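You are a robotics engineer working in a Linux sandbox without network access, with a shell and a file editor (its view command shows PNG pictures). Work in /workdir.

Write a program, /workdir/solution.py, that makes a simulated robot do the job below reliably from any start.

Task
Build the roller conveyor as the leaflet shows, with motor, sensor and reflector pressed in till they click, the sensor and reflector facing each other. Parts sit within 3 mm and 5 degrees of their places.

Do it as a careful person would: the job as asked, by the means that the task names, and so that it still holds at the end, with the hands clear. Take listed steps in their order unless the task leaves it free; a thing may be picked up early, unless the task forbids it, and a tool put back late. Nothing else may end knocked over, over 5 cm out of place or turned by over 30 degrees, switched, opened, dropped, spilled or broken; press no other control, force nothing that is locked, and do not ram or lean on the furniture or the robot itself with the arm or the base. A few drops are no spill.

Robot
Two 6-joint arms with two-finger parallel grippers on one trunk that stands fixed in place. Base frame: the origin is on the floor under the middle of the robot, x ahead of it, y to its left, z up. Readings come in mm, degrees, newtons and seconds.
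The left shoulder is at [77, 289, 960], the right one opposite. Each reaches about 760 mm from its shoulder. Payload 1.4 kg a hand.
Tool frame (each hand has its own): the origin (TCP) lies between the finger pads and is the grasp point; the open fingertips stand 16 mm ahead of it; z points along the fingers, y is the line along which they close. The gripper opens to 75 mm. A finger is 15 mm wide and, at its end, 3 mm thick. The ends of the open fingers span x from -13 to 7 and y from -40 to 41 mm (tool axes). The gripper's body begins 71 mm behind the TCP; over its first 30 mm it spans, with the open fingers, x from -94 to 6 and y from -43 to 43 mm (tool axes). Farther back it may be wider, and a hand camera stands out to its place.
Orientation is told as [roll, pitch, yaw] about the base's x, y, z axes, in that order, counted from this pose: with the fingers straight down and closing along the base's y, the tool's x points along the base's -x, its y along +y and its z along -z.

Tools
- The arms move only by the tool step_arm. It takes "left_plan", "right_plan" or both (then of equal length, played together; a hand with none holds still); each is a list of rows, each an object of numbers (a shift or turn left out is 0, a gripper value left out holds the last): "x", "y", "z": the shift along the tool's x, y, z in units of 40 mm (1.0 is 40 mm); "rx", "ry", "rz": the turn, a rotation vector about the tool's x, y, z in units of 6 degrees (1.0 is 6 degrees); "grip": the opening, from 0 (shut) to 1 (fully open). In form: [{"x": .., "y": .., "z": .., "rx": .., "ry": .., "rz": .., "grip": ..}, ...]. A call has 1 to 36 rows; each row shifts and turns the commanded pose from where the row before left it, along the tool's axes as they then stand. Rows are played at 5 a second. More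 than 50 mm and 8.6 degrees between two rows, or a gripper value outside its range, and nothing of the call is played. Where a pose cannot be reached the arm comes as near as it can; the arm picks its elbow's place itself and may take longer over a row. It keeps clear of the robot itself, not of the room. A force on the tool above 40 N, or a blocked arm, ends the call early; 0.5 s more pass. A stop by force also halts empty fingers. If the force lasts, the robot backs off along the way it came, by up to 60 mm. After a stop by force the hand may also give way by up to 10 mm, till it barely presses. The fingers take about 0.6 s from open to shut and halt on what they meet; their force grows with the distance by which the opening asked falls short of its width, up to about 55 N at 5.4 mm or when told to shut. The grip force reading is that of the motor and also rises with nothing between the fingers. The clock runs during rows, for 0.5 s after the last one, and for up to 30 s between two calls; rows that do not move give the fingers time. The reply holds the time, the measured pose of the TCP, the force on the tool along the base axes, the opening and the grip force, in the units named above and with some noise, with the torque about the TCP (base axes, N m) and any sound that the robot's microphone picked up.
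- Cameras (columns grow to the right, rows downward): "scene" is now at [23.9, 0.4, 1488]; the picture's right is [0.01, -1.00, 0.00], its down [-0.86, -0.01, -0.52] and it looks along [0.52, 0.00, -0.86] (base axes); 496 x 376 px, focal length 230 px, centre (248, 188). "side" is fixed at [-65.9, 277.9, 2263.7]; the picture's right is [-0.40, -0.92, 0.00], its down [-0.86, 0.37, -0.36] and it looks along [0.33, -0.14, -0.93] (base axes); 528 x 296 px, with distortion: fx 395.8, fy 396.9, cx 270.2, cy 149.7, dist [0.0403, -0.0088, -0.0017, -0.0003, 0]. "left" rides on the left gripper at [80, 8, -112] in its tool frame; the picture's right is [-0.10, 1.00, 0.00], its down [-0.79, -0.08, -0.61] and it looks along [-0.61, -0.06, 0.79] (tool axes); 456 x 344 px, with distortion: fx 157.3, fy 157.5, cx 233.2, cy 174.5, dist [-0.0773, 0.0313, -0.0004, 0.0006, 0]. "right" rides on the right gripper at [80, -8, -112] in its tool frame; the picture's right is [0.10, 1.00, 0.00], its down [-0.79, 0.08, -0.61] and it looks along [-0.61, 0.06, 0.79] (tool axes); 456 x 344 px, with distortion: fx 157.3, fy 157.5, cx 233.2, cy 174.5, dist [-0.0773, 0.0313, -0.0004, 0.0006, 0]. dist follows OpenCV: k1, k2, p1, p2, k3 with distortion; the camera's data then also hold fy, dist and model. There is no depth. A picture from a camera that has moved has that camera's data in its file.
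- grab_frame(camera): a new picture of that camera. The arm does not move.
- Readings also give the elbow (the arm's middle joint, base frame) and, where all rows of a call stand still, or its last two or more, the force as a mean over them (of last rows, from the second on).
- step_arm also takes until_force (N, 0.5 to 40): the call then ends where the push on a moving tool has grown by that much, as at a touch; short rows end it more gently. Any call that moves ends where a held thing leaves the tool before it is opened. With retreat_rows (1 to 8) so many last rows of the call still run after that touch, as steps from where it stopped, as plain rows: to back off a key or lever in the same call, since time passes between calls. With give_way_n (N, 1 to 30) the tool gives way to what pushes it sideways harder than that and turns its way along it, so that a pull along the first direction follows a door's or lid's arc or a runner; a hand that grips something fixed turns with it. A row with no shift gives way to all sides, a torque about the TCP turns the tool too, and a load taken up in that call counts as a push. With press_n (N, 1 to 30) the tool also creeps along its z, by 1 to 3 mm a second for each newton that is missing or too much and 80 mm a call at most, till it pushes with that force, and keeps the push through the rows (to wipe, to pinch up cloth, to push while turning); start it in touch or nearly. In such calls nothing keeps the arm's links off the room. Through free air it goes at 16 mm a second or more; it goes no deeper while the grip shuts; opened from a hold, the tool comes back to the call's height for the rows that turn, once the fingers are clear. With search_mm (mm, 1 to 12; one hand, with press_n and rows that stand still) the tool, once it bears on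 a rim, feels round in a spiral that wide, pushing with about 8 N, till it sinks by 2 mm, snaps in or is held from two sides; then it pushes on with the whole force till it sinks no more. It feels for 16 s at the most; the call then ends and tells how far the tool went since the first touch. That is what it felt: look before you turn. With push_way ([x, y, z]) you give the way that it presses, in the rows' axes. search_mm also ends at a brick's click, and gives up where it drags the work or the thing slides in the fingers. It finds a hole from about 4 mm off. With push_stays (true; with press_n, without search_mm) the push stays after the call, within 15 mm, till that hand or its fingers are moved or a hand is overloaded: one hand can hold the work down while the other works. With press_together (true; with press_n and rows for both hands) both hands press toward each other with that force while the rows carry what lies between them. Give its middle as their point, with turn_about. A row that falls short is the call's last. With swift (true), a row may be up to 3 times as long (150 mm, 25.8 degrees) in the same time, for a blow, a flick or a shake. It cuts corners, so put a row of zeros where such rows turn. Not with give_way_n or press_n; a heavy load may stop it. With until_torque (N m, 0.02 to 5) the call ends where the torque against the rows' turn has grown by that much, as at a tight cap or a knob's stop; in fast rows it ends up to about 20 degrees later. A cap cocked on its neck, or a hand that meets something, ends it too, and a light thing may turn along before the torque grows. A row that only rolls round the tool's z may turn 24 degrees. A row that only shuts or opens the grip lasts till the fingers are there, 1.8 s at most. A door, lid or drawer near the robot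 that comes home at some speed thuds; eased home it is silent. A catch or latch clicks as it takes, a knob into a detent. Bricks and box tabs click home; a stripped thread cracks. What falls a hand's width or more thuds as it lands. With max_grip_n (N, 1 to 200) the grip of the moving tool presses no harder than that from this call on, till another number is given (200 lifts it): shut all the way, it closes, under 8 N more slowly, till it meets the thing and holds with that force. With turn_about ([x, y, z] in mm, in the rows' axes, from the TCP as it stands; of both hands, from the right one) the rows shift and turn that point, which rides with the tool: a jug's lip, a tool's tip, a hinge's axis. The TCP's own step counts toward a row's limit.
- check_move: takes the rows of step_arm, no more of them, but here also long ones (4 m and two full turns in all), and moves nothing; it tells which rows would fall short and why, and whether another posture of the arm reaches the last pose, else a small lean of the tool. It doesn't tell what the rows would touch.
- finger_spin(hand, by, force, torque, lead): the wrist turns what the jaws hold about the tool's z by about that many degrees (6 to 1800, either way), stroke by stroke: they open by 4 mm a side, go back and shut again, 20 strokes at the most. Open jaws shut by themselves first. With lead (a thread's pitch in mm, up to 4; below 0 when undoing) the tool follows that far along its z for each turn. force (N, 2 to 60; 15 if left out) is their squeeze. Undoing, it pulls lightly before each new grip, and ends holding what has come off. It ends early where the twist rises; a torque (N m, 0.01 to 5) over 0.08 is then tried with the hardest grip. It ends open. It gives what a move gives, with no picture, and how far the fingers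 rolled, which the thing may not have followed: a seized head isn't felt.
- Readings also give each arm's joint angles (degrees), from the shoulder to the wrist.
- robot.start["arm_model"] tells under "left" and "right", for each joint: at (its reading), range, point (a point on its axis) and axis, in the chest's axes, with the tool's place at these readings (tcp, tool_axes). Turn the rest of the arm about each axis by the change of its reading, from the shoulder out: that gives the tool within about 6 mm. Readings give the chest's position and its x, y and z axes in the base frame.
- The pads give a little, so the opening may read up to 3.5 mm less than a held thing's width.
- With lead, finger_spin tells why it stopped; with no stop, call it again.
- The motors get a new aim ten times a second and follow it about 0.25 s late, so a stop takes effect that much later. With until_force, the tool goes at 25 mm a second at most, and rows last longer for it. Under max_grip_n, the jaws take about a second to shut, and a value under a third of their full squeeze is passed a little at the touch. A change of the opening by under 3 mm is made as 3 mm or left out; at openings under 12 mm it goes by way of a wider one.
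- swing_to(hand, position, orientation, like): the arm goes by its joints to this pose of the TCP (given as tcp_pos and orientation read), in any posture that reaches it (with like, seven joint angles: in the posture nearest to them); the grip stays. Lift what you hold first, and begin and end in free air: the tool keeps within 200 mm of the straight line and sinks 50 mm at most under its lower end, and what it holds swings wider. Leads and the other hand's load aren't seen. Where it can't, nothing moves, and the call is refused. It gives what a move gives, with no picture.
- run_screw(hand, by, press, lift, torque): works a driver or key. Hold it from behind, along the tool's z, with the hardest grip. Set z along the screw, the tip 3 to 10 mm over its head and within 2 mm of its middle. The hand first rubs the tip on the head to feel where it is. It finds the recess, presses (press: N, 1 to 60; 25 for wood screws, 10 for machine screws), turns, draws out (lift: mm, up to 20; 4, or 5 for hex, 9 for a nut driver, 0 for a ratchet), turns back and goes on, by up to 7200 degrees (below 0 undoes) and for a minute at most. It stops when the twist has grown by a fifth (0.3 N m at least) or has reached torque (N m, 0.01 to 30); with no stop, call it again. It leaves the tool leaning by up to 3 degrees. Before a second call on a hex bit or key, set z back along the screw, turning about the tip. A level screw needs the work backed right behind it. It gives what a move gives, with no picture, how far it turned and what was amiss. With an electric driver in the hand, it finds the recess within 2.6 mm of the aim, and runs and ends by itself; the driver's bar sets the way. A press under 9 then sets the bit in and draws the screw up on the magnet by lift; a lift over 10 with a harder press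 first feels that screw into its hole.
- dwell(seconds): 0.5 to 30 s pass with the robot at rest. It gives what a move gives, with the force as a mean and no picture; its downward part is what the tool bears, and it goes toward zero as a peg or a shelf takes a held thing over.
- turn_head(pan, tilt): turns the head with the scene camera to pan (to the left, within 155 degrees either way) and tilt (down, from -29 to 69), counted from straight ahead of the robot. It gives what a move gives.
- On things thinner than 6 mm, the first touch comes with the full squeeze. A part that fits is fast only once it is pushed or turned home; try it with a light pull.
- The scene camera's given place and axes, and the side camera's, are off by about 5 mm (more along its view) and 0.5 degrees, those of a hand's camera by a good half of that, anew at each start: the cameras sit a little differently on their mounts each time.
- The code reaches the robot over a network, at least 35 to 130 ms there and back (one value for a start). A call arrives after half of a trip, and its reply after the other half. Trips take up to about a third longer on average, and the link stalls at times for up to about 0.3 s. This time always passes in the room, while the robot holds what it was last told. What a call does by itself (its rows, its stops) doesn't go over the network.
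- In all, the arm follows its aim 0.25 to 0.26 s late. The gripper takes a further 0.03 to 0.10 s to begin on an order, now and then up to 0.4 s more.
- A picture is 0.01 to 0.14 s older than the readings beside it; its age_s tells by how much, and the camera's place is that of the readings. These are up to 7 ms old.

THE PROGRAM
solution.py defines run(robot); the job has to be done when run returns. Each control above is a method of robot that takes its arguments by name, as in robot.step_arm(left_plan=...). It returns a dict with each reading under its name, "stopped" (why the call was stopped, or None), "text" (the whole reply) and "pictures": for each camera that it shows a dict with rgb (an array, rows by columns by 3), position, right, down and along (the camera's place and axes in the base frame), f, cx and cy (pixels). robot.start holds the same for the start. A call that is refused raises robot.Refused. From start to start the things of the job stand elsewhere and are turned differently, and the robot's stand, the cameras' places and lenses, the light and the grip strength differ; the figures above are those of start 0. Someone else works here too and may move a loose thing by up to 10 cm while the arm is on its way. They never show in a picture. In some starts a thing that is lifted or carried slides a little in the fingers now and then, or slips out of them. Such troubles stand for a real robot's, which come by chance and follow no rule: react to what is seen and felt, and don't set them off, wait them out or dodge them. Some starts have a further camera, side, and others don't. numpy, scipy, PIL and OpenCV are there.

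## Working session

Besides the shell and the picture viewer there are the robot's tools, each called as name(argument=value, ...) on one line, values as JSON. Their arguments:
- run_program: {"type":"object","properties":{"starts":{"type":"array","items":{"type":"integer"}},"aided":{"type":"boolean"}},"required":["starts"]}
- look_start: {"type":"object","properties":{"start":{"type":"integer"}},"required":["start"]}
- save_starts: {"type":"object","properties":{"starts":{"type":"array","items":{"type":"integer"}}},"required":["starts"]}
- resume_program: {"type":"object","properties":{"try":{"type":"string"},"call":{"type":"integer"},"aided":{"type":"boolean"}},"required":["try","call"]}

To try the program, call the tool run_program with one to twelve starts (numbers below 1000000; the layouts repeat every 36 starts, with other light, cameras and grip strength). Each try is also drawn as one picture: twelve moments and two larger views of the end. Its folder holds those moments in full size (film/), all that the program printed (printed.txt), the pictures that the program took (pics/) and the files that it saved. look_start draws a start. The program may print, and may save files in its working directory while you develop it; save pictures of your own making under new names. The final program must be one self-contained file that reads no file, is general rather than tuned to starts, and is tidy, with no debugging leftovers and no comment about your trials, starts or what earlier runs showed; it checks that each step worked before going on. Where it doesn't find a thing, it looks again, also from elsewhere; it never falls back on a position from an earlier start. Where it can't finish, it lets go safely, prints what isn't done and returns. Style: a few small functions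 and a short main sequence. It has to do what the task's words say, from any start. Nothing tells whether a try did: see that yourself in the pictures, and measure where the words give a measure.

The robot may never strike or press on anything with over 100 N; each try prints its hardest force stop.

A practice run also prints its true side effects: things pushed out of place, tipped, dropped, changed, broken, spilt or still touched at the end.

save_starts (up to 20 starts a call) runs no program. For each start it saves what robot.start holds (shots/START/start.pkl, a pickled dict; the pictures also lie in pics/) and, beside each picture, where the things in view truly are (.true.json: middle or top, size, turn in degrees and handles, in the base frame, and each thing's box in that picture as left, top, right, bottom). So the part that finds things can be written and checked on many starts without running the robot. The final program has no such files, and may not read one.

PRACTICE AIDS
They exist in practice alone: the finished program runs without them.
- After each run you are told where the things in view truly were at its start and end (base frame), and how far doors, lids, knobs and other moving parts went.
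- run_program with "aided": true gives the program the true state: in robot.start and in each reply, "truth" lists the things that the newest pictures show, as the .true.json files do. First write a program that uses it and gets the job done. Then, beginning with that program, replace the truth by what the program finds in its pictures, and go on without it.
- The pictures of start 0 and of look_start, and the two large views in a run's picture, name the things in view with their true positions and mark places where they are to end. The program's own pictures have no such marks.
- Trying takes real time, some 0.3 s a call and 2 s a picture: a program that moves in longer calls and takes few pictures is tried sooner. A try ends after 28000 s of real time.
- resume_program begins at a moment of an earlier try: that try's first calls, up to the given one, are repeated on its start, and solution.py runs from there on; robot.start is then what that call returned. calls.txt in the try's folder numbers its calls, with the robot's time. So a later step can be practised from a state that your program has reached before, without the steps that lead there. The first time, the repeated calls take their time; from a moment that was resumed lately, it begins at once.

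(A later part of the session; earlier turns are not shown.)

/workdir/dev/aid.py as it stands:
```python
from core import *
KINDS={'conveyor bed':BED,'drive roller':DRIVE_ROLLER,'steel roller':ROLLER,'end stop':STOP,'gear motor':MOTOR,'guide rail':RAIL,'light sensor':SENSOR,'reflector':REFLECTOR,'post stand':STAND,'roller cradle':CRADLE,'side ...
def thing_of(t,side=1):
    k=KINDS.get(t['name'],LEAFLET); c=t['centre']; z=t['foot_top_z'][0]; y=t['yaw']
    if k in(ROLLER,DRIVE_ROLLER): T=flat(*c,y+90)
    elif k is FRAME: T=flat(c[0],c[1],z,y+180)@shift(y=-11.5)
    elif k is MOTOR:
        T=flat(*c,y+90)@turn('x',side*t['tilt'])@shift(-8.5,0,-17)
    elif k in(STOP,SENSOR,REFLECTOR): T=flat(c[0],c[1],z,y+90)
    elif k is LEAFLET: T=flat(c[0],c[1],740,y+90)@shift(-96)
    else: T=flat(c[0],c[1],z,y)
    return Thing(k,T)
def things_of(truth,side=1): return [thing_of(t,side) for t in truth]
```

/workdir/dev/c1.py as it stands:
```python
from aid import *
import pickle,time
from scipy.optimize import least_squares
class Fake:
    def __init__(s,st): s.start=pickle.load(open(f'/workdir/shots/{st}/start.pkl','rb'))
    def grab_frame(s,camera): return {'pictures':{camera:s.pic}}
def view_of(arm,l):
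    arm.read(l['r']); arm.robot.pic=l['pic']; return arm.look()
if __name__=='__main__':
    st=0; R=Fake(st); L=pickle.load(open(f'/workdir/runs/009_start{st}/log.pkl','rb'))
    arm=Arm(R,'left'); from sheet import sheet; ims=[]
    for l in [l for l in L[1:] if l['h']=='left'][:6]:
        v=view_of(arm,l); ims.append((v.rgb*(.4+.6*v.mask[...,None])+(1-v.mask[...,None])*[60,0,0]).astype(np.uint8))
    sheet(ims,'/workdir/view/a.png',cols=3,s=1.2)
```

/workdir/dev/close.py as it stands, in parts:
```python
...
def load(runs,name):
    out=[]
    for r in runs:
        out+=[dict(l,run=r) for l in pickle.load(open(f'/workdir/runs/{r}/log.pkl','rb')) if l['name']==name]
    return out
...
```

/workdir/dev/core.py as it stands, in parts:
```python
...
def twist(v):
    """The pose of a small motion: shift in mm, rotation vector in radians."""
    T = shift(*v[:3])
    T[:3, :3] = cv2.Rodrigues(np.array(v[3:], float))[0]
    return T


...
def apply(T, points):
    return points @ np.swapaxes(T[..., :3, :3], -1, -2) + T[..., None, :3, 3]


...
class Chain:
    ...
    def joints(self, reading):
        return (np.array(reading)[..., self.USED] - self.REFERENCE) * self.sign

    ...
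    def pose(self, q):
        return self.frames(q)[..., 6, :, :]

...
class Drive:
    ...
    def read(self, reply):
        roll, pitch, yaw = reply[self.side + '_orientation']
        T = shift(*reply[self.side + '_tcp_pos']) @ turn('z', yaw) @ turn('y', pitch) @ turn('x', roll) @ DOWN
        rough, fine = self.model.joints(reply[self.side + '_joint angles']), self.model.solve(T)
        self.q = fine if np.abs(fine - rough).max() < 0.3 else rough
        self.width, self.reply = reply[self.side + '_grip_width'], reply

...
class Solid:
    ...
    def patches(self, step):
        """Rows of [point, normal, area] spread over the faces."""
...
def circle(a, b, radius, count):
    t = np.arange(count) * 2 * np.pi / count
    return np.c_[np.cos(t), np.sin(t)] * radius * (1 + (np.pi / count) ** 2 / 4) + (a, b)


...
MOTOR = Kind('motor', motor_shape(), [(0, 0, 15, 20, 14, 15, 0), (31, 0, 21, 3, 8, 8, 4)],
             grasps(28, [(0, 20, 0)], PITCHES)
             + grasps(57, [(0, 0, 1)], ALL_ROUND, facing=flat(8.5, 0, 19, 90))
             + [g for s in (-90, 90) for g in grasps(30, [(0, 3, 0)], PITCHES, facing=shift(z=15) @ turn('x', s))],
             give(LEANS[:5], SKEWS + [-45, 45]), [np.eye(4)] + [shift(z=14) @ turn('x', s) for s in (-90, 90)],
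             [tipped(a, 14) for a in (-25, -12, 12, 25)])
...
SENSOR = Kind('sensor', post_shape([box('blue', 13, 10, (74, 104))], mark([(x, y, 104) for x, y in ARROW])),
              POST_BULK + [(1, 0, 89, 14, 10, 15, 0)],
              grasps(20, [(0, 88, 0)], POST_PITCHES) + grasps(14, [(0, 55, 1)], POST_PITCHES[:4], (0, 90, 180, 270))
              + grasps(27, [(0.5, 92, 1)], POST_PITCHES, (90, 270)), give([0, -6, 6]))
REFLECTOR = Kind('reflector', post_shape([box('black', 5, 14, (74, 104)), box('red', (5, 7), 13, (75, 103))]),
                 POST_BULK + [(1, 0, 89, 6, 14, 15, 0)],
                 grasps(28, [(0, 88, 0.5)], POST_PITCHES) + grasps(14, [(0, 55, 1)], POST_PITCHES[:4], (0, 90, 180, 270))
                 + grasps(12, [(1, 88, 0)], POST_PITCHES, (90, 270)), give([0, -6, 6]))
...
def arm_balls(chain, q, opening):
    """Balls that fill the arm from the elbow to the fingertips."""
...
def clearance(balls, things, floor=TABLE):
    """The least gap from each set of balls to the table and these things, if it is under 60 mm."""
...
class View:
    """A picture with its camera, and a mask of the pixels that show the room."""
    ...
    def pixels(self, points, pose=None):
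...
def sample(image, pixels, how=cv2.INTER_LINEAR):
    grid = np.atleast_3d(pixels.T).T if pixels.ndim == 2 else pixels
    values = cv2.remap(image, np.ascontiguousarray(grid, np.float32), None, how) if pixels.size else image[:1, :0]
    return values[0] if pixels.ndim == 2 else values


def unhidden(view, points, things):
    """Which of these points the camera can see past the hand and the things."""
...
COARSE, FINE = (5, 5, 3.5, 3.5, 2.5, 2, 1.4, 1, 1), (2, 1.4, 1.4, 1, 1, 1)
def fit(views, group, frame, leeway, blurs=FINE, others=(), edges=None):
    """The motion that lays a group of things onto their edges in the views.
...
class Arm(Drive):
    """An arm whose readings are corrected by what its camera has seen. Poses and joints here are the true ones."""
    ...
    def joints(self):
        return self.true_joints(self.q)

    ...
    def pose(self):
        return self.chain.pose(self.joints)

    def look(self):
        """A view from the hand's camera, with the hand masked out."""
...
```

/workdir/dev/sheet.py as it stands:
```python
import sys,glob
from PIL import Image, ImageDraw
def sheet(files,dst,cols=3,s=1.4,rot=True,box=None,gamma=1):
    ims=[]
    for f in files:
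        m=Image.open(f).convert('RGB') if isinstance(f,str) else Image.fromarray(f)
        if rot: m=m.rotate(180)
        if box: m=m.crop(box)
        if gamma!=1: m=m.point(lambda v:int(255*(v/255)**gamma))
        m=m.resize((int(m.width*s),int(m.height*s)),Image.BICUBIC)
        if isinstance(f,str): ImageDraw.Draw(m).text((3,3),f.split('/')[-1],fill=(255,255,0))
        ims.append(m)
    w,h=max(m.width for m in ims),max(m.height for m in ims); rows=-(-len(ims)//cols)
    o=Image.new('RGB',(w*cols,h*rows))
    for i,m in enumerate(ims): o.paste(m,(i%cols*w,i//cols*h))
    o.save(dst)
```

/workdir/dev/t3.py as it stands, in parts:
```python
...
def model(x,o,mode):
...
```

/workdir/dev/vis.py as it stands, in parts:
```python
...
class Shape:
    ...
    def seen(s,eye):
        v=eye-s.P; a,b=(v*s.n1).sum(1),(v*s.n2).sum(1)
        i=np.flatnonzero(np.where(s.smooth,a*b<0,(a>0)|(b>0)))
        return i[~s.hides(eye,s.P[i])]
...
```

View /workdir/view/a.png

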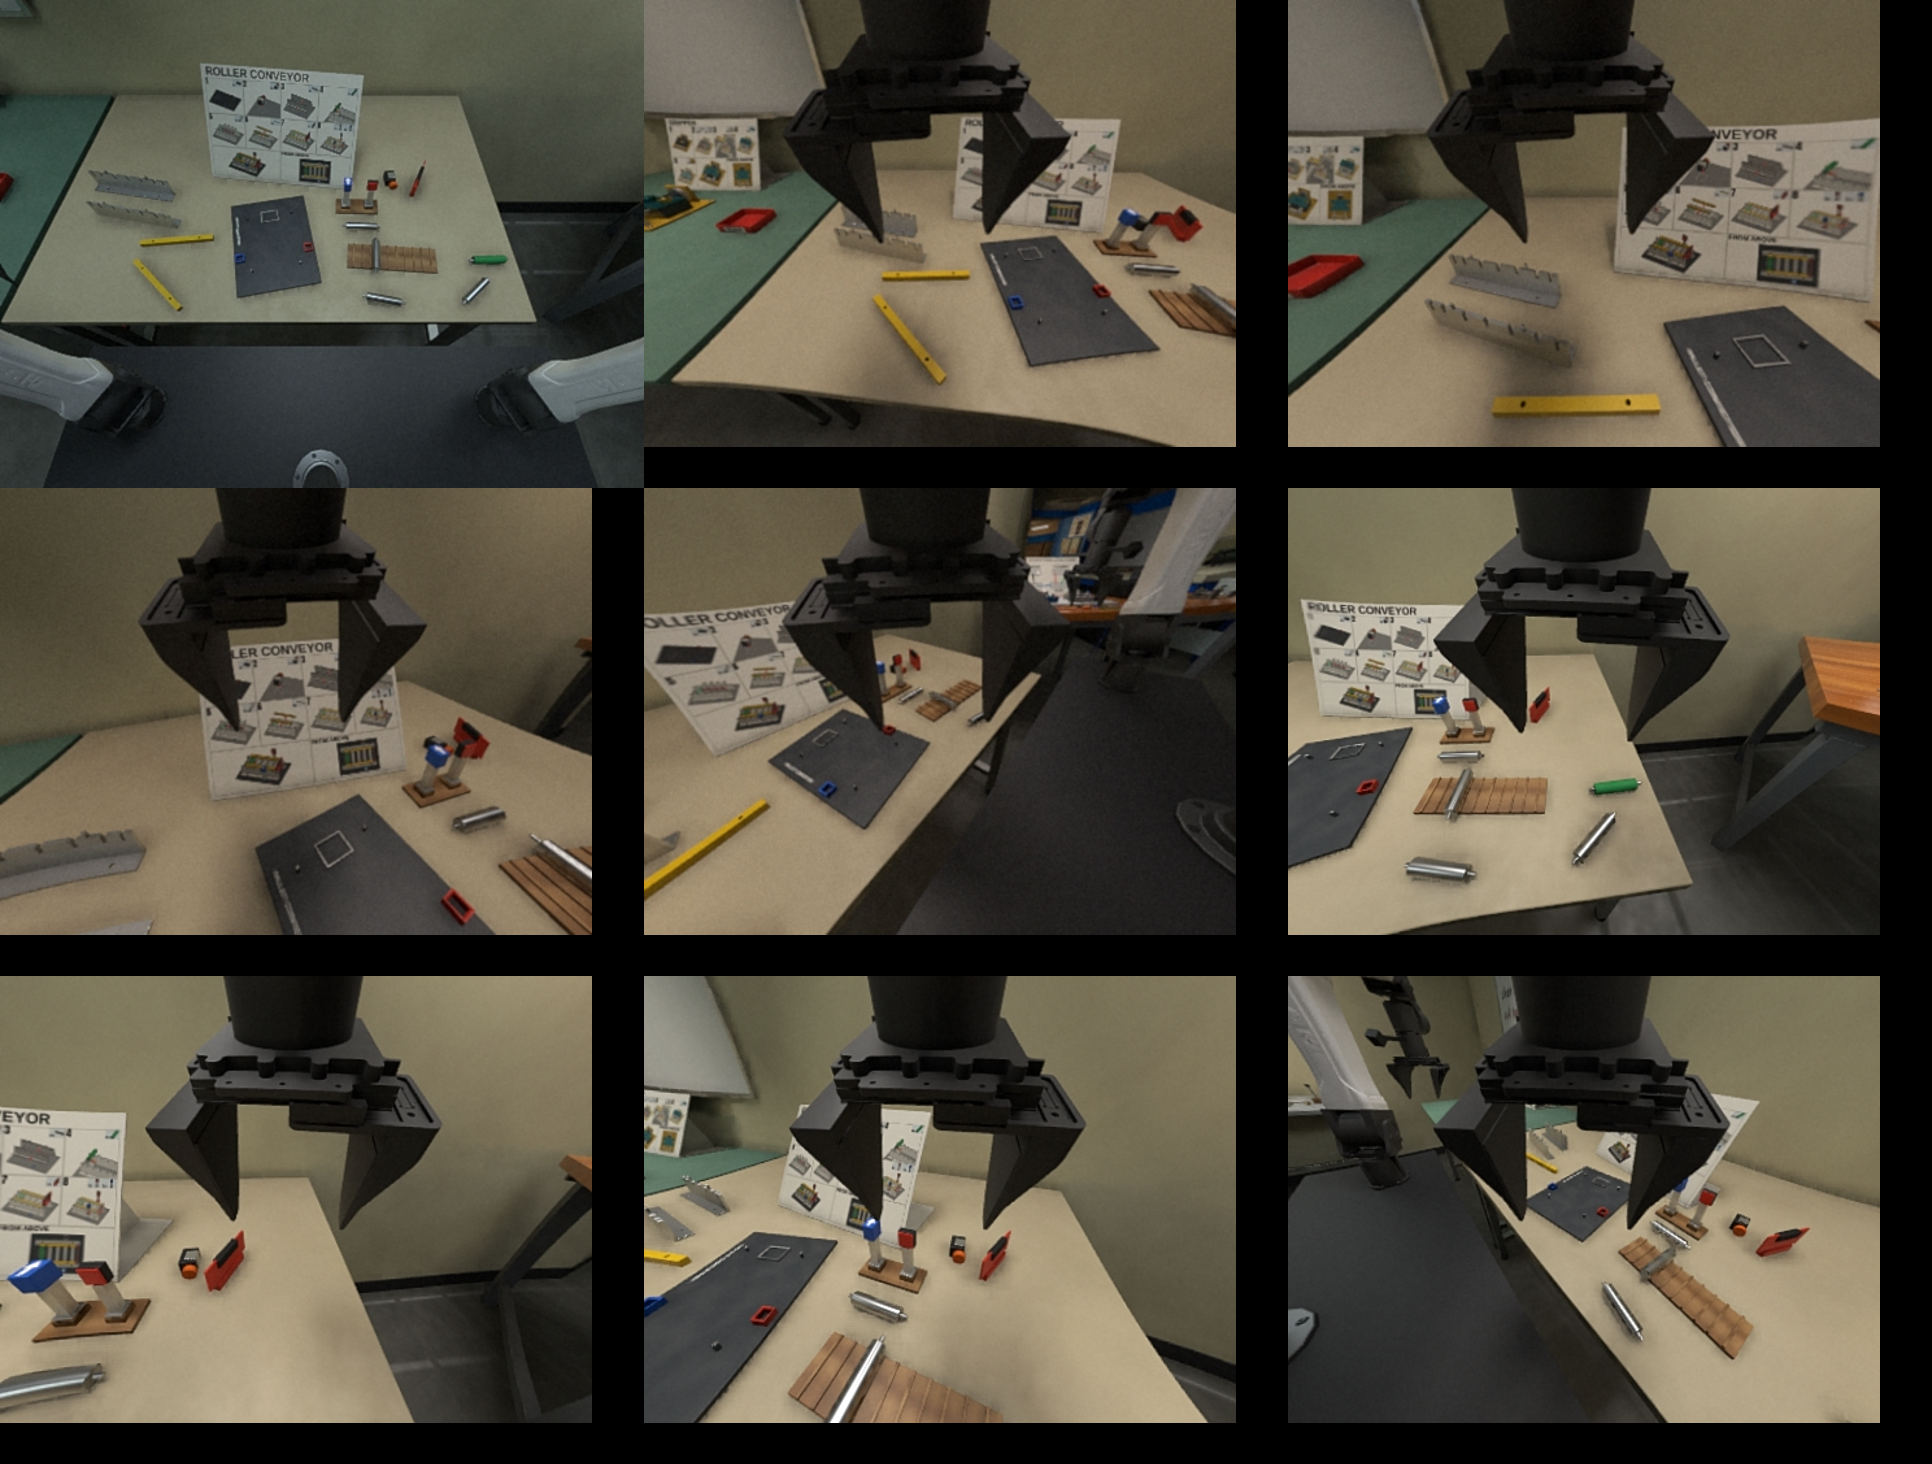

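```bash
cd /workdir/dev; export OMP_NUM_THREADS=1 OPENBLAS_NUM_THREADS=1; cat > v2.py <<'E'
import pickle,sys,numpy as np,glob
from sheet import sheet
ims=[]
for f in sorted(glob.glob('/workdir/runs/01[35]_*/log.pkl')):
    d=pickle.load(open(f,'rb'))
    ims.append(d['log'][0]['pic']['rgb'][40:270,0:440])
sheet(ims,'/workdir/view/a.png',cols=4,s=1.1,rot=False)
E
python v2.py
```

```text
(no output)
```

View /workdir/view/a.png

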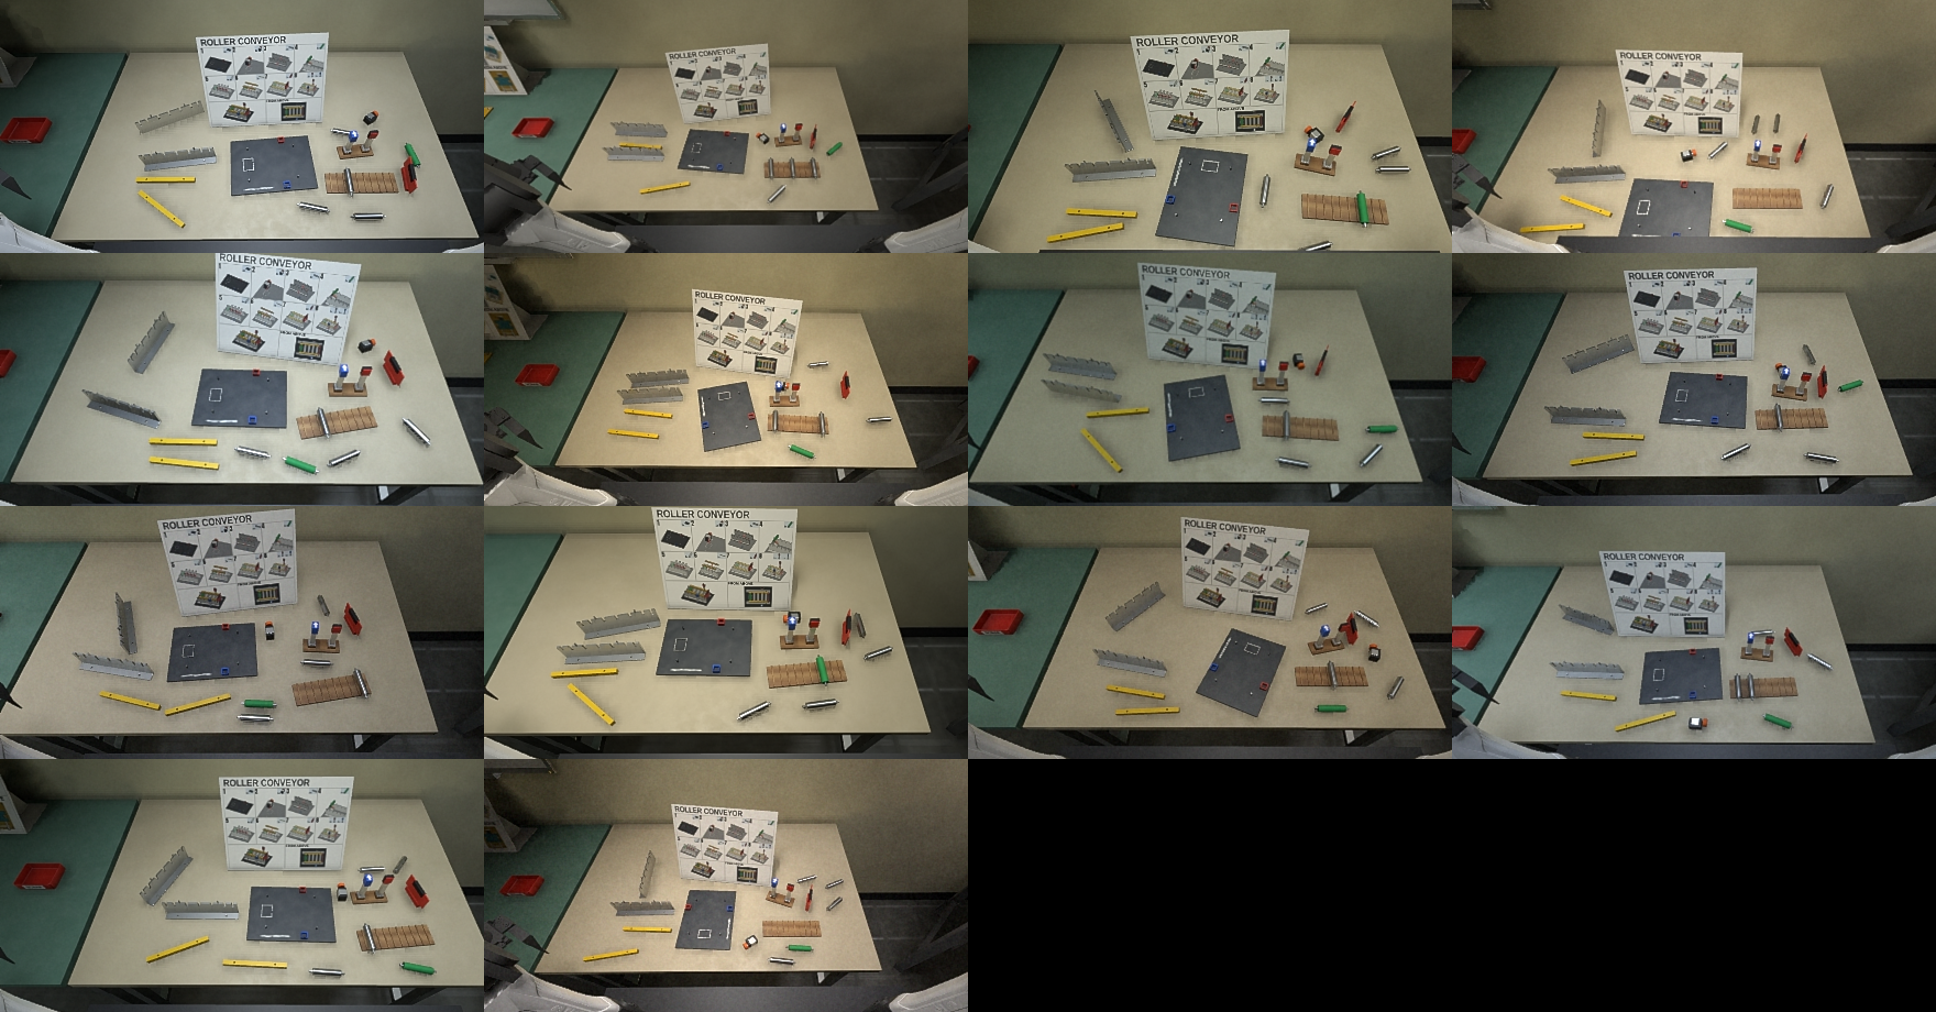

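```bash
cd /workdir/dev; export OMP_NUM_THREADS=1 OPENBLAS_NUM_THREADS=1; cat > v3.py <<'E'
import pickle,sys,numpy as np,glob
for f in sorted(glob.glob('/workdir/runs/01[35]_*/log.pkl')):
    d=pickle.load(open(f,'rb')); seen={}
    for i,l in enumerate(d['log']):
        for t in l['truth']:
            L=seen.setdefault(t['name'],[])
            dd=[np.linalg.norm(np.subtract(t['centre'],c)) for c in L]
            if not dd or min(dd)>1.5:
                if dd and (min(dd)<25 or (t['name'] not in('steel roller','guide rail','side frame'))): print(f[14:-8],i,l['h'],l['tag'],t['name'],L[int(np.argmin(dd))],t['centre'],t['yaw'],t['tilt'],l['r'].get(l['h']+'_tcp_pos'))
                L.append(t['centre'])
    print(f[14:-8],{k[:7]:len(v) for k,v in seen.items() if len(v)>1})
E
python v3.py
```

```text
013_start0 {'side fr': 2, 'guide r': 2, 'steel r': 4}
013_start4 {'side fr': 2, 'guide r': 2, 'steel r': 4}
015_start1 {'side fr': 2, 'guide r': 2, 'steel r': 4}
015_start13 {'side fr': 2, 'guide r': 2, 'steel r': 4}
015_start14 {'side fr': 2, 'guide r': 2, 'steel r': 4}
015_start17 {'side fr': 2, 'guide r': 2, 'steel r': 4}
015_start21 35 right steel roller reflector [578.0, -135.0, 800.0] [564.0, -131.0, 800.0] -92.0 19 [309.6, -140.0, 870.3]
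015_start21 {'side fr': 2, 'guide r': 2, 'steel r': 4, 'reflect': 2}
015_start23 {'side fr': 2, 'guide r': 2, 'steel r': 4}
015_start24 {'side fr': 2, 'guide r': 2, 'steel r': 4}
015_start27 {'side fr': 2, 'guide r': 2, 'steel r': 4}
015_start31 {'side fr': 2, 'guide r': 2, 'steel r': 4}
015_start32 36 right steel roller light sensor [523.0, -83.0, 800.0] [509.0, -80.0, 800.0] -97.0 18 [382.0, -64.0, 872.7]
015_start32 {'side fr': 2, 'guide r': 2, 'steel r': 4, 'light s': 2}
015_start35 {'side fr': 2, 'guide r': 2, 'steel r': 4}
015_start7 {'side fr': 2, 'guide r': 2, 'steel r': 4}
```

```bash
cd /workdir/dev; export OMP_NUM_THREADS=1 OPENBLAS_NUM_THREADS=1; cat > v4.py <<'E'
import pickle,sys,numpy as np,glob
from sheet import sheet
from aid import *
from c1 import view_of
ims=[]
for f,i in(('015_start21',35),('015_start32',36)):
    d=pickle.load(open(f'/workdir/runs/{f}/log.pkl','rb'))
    class R: start=d['start']; grab_frame=lambda s,camera:{'pictures':{camera:s.pic}}
    a=Arm(R(),'right'); a.errors=d['errors'][1]; a.chain.place=a.model.place@twist(a.errors[18:])
    th=things_of(d['truth']); posts=[t for t in th if t.kind in(SENSOR,REFLECTOR)]
    for j in(i-1,i,i+1):
        l=d['log'][j]; v=view_of(a,l); ims.append(l['pic']['rgb'])
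        B=arm_balls(a.chain,a.joints[None],np.array([75.]))
        print(f,j,l['tag'],a.pose[:3,3].round(),a.pose[:3,2].round(2),clearance(B,posts).round(),a.joints.round())
sheet(ims,'/workdir/view/a.png',cols=3,s=1.3)
E
python v4.py; sed -n 1,200p /workdir/runs/015_start21/calls.txt | tail -32 | cut -c1-200
```

```text
015_start21 34 motor [ 646. -203.  887.] [ 0.63  0.1  -0.77] [60.] [  9.  55. -40. -55.  -0.  -0.]
015_start21 35 steel roller [ 305. -135.  868.] [ 0.13  0.08 -0.99] [60.] [ 33.  14.  23. -46.  -0.   0.]
015_start21 36 steel roller [ 424. -129.  875.] [ 0.13  0.05 -0.99] [60.] [ 25.  37. -12. -33.  -0.  -1.]
015_start32 35 steel roller [ 597. -135.  866.] [ 0.38  0.1  -0.92] [45.] [ 17.  61. -50. -33.  -1.  -1.]
015_start32 36 steel roller [381. -70. 869.] [ 0.1   0.08 -0.99] [60.] [ 36.  33.  -3. -36.   1.  -1.]
015_start32 37 sensor [539. -71. 946.] [ 0.38  0.17 -0.91] [60.] [ 26.  49. -46. -27.  -0.  -1.]
53 98.5 s grab_frame
54 101.3 s step_arm
55 101.4 s grab_frame
56 105.0 s step_arm
57 105.1 s grab_frame
58 109.7 s step_arm
59 109.8 s grab_frame
60 112.5 s step_arm
61 112.6 s grab_frame
62 114.9 s step_arm
63 115.0 s grab_frame
64 117.9 s step_arm
65 118.1 s grab_frame
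66 121.8 s step_arm
67 121.9 s grab_frame
68 124.2 s step_arm
69 124.4 s grab_frame
70 127.5 s step_arm
71 127.6 s grab_frame
72 129.5 s step_arm
73 129.6 s grab_frame
74 132.7 s step_arm
75 132.8 s grab_frame
76 135.1 s step_arm
77 135.3 s grab_frame
78 137.6 s step_arm
79 137.7 s grab_frame
80 139.8 s step_arm
81 140.0 s grab_frame
82 141.9 s step_arm
83 142.0 s grab_frame
84 147.1 s step_arm
```

View /workdir/view/a.png

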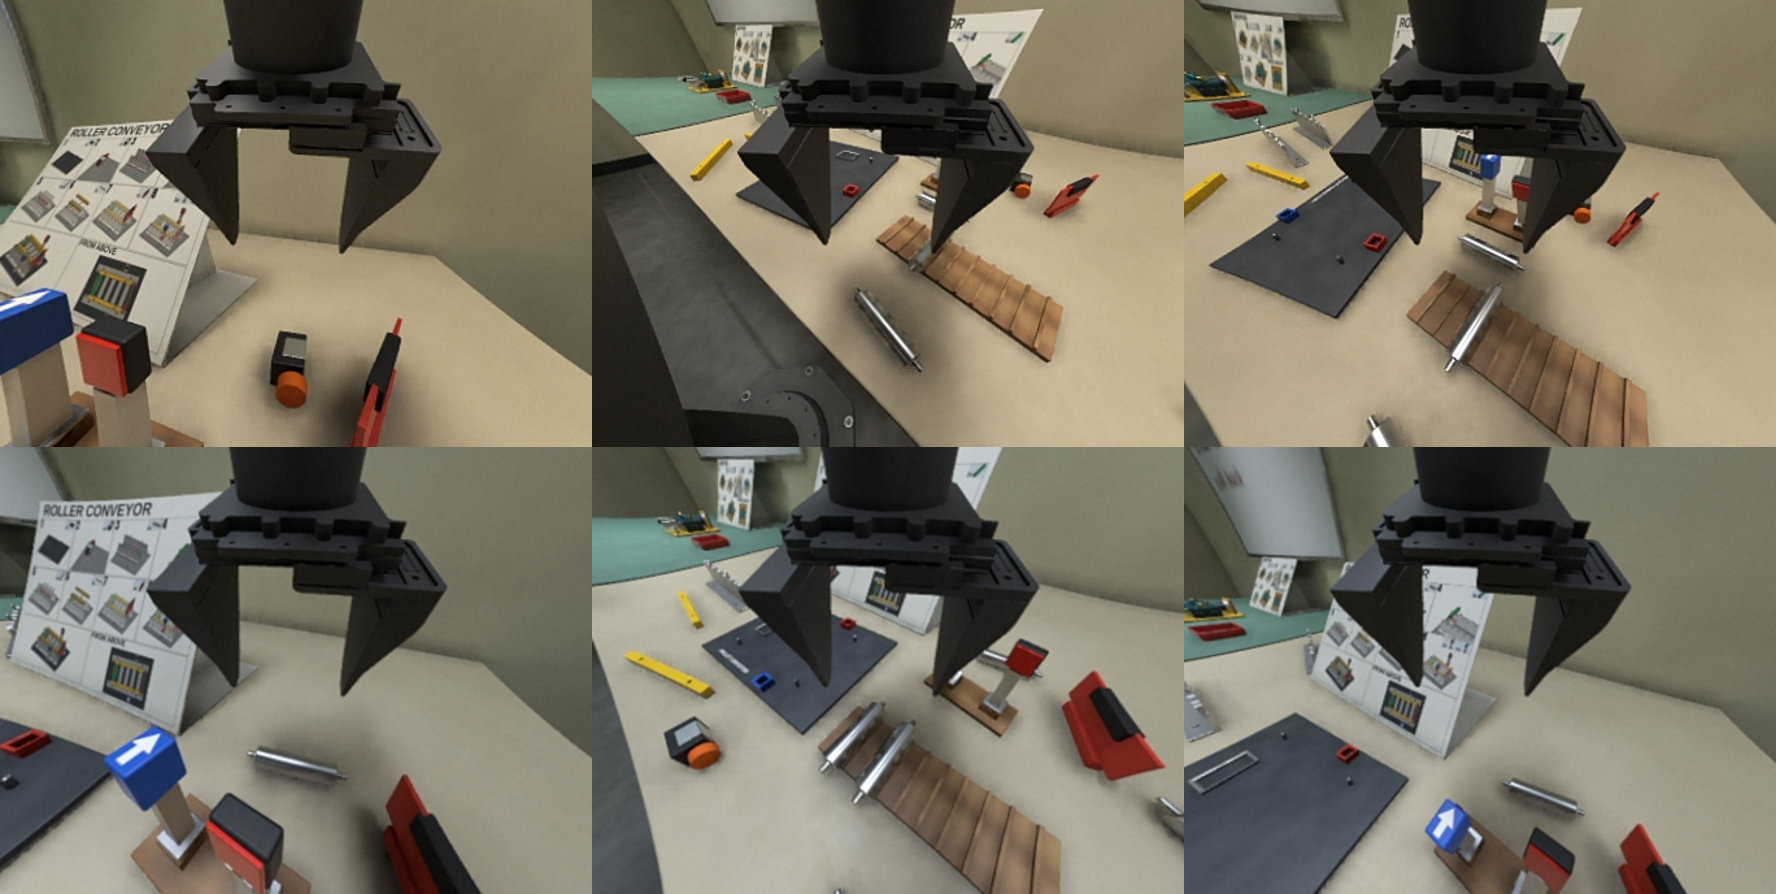

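```bash
cd /workdir/dev; export OMP_NUM_THREADS=1 OPENBLAS_NUM_THREADS=1
cat > data.py <<'E'
import pickle,sys,glob,time
from aid import *
FILES=sorted(glob.glob('/workdir/runs/01[35]_*/log.pkl'),key=lambda f:int(f.split('start')[1].split('/')[0]))
def load(f):
    d=pickle.load(open(f,'rb'))
    class R: start=d['start']; grab_frame=lambda s,camera:{'pictures':{camera:s.pic}}
    arms={}
    for h,e in zip(('left','right'),d['errors']):
        a=arms[h]=Arm(R(),h); a.errors=e; a.chain.place=a.model.place@twist(e[18:])
    V=[]
    for l in d['log']:
        if l['h']=='scene': v=View(l['pic'])
        else:
            a=arms[l['h']]; a.read(l['r']); a.robot.pic=l['pic']; v=a.look()
        v.h,v.tag=l['h'],l['tag']; V.append(v)
    T={}
    for t in d['truth']+[t for l in d['log'][:30] for t in l['truth']]:
        if not any(k[0]==t['name'] and norm(np.subtract(k[1],t['centre']))<25 for k in T): T[t['name'],tuple(t['centre'])]=t
    return V,list(T.values()),arms
def true_things(V,T):
    th=things_of(T); m=[i for i,t in enumerate(th) if t.kind is MOTOR][0]; S=[]
    for side in(1,-1):
        th[m]=thing_of(T[m],side); S.append(fit([v for v in V if v.tag in('motor','survey') and v.h=='right'],[th[m]],th[m].pose,(3,3,2,1,1,3),COARSE[3:]).quality)
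    th[m]=thing_of(T[m],1 if S[0]>S[1] else -1); return th
E
cat > d1.py <<'E'
from data import *
out=[]
for f in FILES:
    V,T,arms=load(f); th=true_things(V,T)
    g=np.array([(x,y,740.) for x in range(220,700,15) for y in range(-500,560,15)])
    g=g[clearance(np.c_[g,np.zeros(len(g))][:,None],th,0)>4]
    W={}; rows=[]
    for v in V:
        s=unhidden(v,g,th); v.tab=sample(v.rgb,v.pixels(g[s])).astype(float); W.setdefault(v.h,[]).append(v.tab)
    print(f[14:-8],len(th),{h:np.median(np.concatenate(w),0) for h,w in W.items()},[int(np.median(w[:,1])) for w in W['right'] if len(w)][::2])
    for v in V:
        w=np.median(np.concatenate(W[v.h]),0)
        if v.tag=='bed': continue
        rows+=[('table','table',v.h,c/w,w) for c in v.tab[::8]]
        for t in th:
            sh=t.kind.shape; P=apply(t.pose,sh.patches[:,:3]); N=sh.patches[:,3:6]@t.pose[:3,:3].T; r=v.pose[:3,3]-P; d=norm(r,axis=1)
            s=((N*r).sum(1)/d>.3)&(d<(450 if v.h!='scene' else 1e4))
            if not s.any(): continue
            s[s]=unhidden(v,P[s],th)
            if not s.any(): continue
            k=max(1,s.sum()//60)
            rows+=[(t.kind.name,n,v.h,c/w,w) for n,c in list(zip(sh.colours[s],sample(v.rgb,v.pixels(P[s])).astype(float)))[::k]]
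    out+=rows
pickle.dump(out,open('col.pkl','wb'))
E
time python d1.py
```

```text
013_start0 17 {'scene': array([173.5, 172. , 155. ]), 'left': array([193., 181., 157.]), 'right': array([173., 158., 136.])} [179, 154, 169, 157, 169, 156, 162, 149, 152, 140, 155]
015_start1 17 {'scene': array([163., 155., 124.]), 'left': array([172., 162., 132.]), 'right': array([172., 161., 130.])} [150, 163, 160, 149, 174, 166, 192, 147, 172, 160, 157]
013_start4 17 {'scene': array([159. , 147.5, 119. ]), 'left': array([155., 140., 113.]), 'right': array([153., 137., 108.])} [147, 153, 148, 137, 131, 124, 130, 119, 131, 133, 141]
015_start7 17 {'scene': array([190., 172., 145.]), 'left': array([172., 160., 136.]), 'right': array([190., 186., 164.])} [193, 198, 205, 198, 194, 160, 194, 159, 170, 184, 201]
015_start13 17 {'scene': array([192., 176., 144.]), 'left': array([176., 163., 133.]), 'right': array([202., 189., 156.])} [209, 209, 194, 185, 210, 185, 194, 163, 185, 185, 187]
015_start14 17 {'scene': array([182., 184., 170.]), 'left': array([157., 150., 129.]), 'right': array([162., 160., 143.])} [155, 173, 163, 159, 152, 160, 158, 146, 157, 153, 139]
015_start17 17 {'scene': array([196., 177., 139.]), 'left': array([183., 166., 138.]), 'right': array([184., 172., 143.])} [173, 172, 182, 160, 190, 175, 178, 159, 168, 173, 189]
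015_start21 17 {'scene': array([129., 131., 111.]), 'left': array([150., 132., 104.]), 'right': array([177., 163., 132.])} [169, 158, 155, 163, 157, 159, 160, 164, 154, 167, 165]
015_start23 17 {'scene': array([149., 146., 128.]), 'left': array([178., 170., 152.]), 'right': array([158., 152., 134.])} [162, 171, 151, 141, 178, 157, 167, 139, 157, 142, 145]
015_start24 17 {'scene': array([142., 136., 121.]), 'left': array([150., 147., 133.]), 'right': array([157., 152., 138.])} [166, 154, 170, 161, 152, 141, 160, 136, 149, 147, 152]
015_start27 17 {'scene': array([170., 159., 129.]), 'left': array([171., 170., 145.]), 'right': array([182., 172., 145.])} [192, 194, 181, 174, 180, 133, 175, 131, 168, 162, 177]
015_start31 17 {'scene': array([143., 133., 109.]), 'left': array([179., 166., 142.]), 'right': array([165., 156., 131.])} [153, 153, 162, 155, 165, 151, 148, 131, 139, 163, 159]
015_start32 17 {'scene': array([142., 142., 129.]), 'left': array([148., 148., 133.]), 'right': array([169., 167., 152.])} [188, 173, 173, 168, 163, 162, 166, 157, 167, 171, 160]
015_start35 17 {'scene': array([165., 161., 140.]), 'left': array([170., 163., 141.]), 'right': array([162., 155., 134.])} [156, 169, 168, 143, 150, 158, 157, 120, 149, 157, 157]
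real	0m12.138s
user	0m11.732s
sys	0m0.392s
```

```bash
cd /workdir/dev; export OMP_NUM_THREADS=1 OPENBLAS_NUM_THREADS=1; cat > d2.py <<'E'
import pickle,numpy as np,cv2
from collections import defaultdict
from sheet import sheet
D=defaultdict(list)
for k,n,h,c,w in pickle.load(open('col.pkl','rb')): D[k[:9]+':'+n].append(c)
def tone(c):
    s=c.sum(-1)+.15
    return np.stack([np.log(s/3.15),(c[...,0]-c[...,2])/s,(c[...,1]-(c[...,0]+c[...,2])/2)/s],-1)
ims=[]
for k in sorted(D):
    c=np.array(D[k]); t=tone(c); print(f'{k:18s}{len(c):6d}',*[np.percentile(t[:,i],[5,25,50,75,95]).round(2) for i in range(3)])
    im=np.full((240,480,3),255,np.uint8); t=t[np.random.permutation(len(t))[:3000]]
    for j,(u,v) in enumerate((((t[:,1]+.6)*170,(.9-t[:,0])*80),((t[:,1]+.6)*170,(.5-t[:,2])*240))):
        im[np.clip(v,0,239).astype(int),np.clip(u,0,239).astype(int)+240*j]=0
    cv2.circle(im,(102,72),2,(255,0,0),-1);cv2.circle(im,(342,120),2,(255,0,0),-1); cv2.putText(im,k,(3,230),0,.5,(0,0,255)); im[-1]=im[:,-1]=150; ims.append(im)
sheet(ims,'/workdir/view/a.png',cols=4,s=1,rot=False)
E
python d2.py
```

```text
bed:blue             448 [-1.59 -1.16 -0.85 -0.65 -0.45] [-0.53 -0.42 -0.35 -0.26 -0.13] [-0.15 -0.1  -0.09 -0.06 -0.03]
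bed:red              553 [-1.92 -1.37 -0.97 -0.7  -0.27] [-0.    0.13  0.24  0.38  0.56] [-0.26 -0.18 -0.13 -0.09 -0.04]
bed:slate          11611 [-1.05 -0.78 -0.7  -0.62 -0.42] [-0.1  -0.1  -0.09 -0.08 -0.01] [-0.02 -0.02 -0.02 -0.01 -0.  ]
bed:steel            983 [-1.4  -1.   -0.74 -0.5  -0.14] [-0.11 -0.09 -0.09 -0.08 -0.07] [-0.02 -0.02 -0.02 -0.01 -0.01]
cradle:wood         6154 [-0.91 -0.53 -0.37 -0.27 -0.11] [0.02 0.08 0.1  0.12 0.15] [-0.02 -0.01 -0.01 -0.    0.  ]
drive rol:green     4608 [-1.3  -0.92 -0.67 -0.48 -0.14] [-0.16 -0.14 -0.13 -0.05  0.  ] [0.   0.12 0.21 0.23 0.25]
drive rol:steel      689 [-1.17 -0.69 -0.41 -0.16  0.06] [-0.14 -0.06 -0.03 -0.01  0.  ] [-0.01 -0.    0.    0.04  0.2 ]
end stop:black      2399 [-2.02 -1.54 -1.27 -0.95 -0.13] [-0.07 -0.04  0.    0.18  0.37] [-0.16 -0.08 -0.02 -0.01  0.  ]
end stop:red        4307 [-1.6  -1.12 -0.93 -0.72 -0.19] [0.02 0.22 0.34 0.41 0.47] [-0.2  -0.17 -0.14 -0.09 -0.01]
guide rai:yellow    6964 [-1.16 -0.71 -0.27 -0.08  0.06] [0.04 0.2  0.26 0.31 0.4 ] [0.01 0.06 0.08 0.1  0.13]
leaflet:paper       8595 [-0.9  -0.27  0.04  0.13  0.2 ] [-0.07 -0.05 -0.05 -0.05  0.02] [-0.02 -0.01 -0.01 -0.01  0.01]
motor:black         5221 [-1.78 -1.25 -0.55 -0.16  0.06] [-0.07 -0.04  0.    0.02  0.37] [-0.06 -0.02 -0.01  0.    0.01]
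motor:orange        1904 [-1.15 -0.52 -0.24 -0.06  0.06] [-0.04 -0.    0.    0.02  0.37] [-0.07 -0.01 -0.    0.    0.01]
motor:steel         2434 [-1.64 -1.1  -0.64 -0.25  0.05] [-0.08 -0.06 -0.04  0.01  0.38] [-0.07 -0.02 -0.01 -0.    0.  ]
reflector:black     3779 [-1.58 -1.14 -0.94 -0.69 -0.09] [-0.06  0.01  0.2   0.35  0.51] [-0.21 -0.15 -0.09 -0.01  0.  ]
reflector:red        490 [-1.84 -1.   -0.48 -0.1   0.06] [-0.07 -0.02 -0.    0.01  0.13] [-0.04 -0.01 -0.    0.    0.01]
reflector:steel     4863 [-1.08 -0.58 -0.44 -0.33 -0.05] [-0.06 -0.01  0.01  0.03  0.18] [-0.03 -0.01 -0.01 -0.    0.  ]
sensor:blue         4605 [-1.1  -0.88 -0.54 -0.09  0.3 ] [-0.42 -0.34 -0.25 -0.11 -0.01] [-0.1  -0.09 -0.07 -0.03 -0.  ]
sensor:steel        4730 [-1.05 -0.64 -0.44 -0.31 -0.03] [-0.07 -0.02  0.01  0.03  0.11] [-0.02 -0.01 -0.01 -0.    0.  ]
side fram:steel    11874 [-0.85 -0.57 -0.41 -0.24  0.09] [-0.08 -0.06 -0.03 -0.01  0.01] [-0.02 -0.01 -0.    0.    0.01]
stand:wood          5976 [-1.31 -0.83 -0.58 -0.41 -0.15] [0.   0.08 0.11 0.14 0.19] [-0.02 -0.01 -0.01 -0.    0.  ]
steel rol:steel    26609 [-1.   -0.68 -0.47 -0.19  0.21] [-0.08 -0.05 -0.01  0.    0.04] [-0.02 -0.01 -0.    0.    0.01]
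table:table        19745 [-0.91 -0.13 -0.02  0.05  0.12] [-0.01 -0.    0.    0.    0.02] [-0.   -0.    0.    0.    0.01]
```

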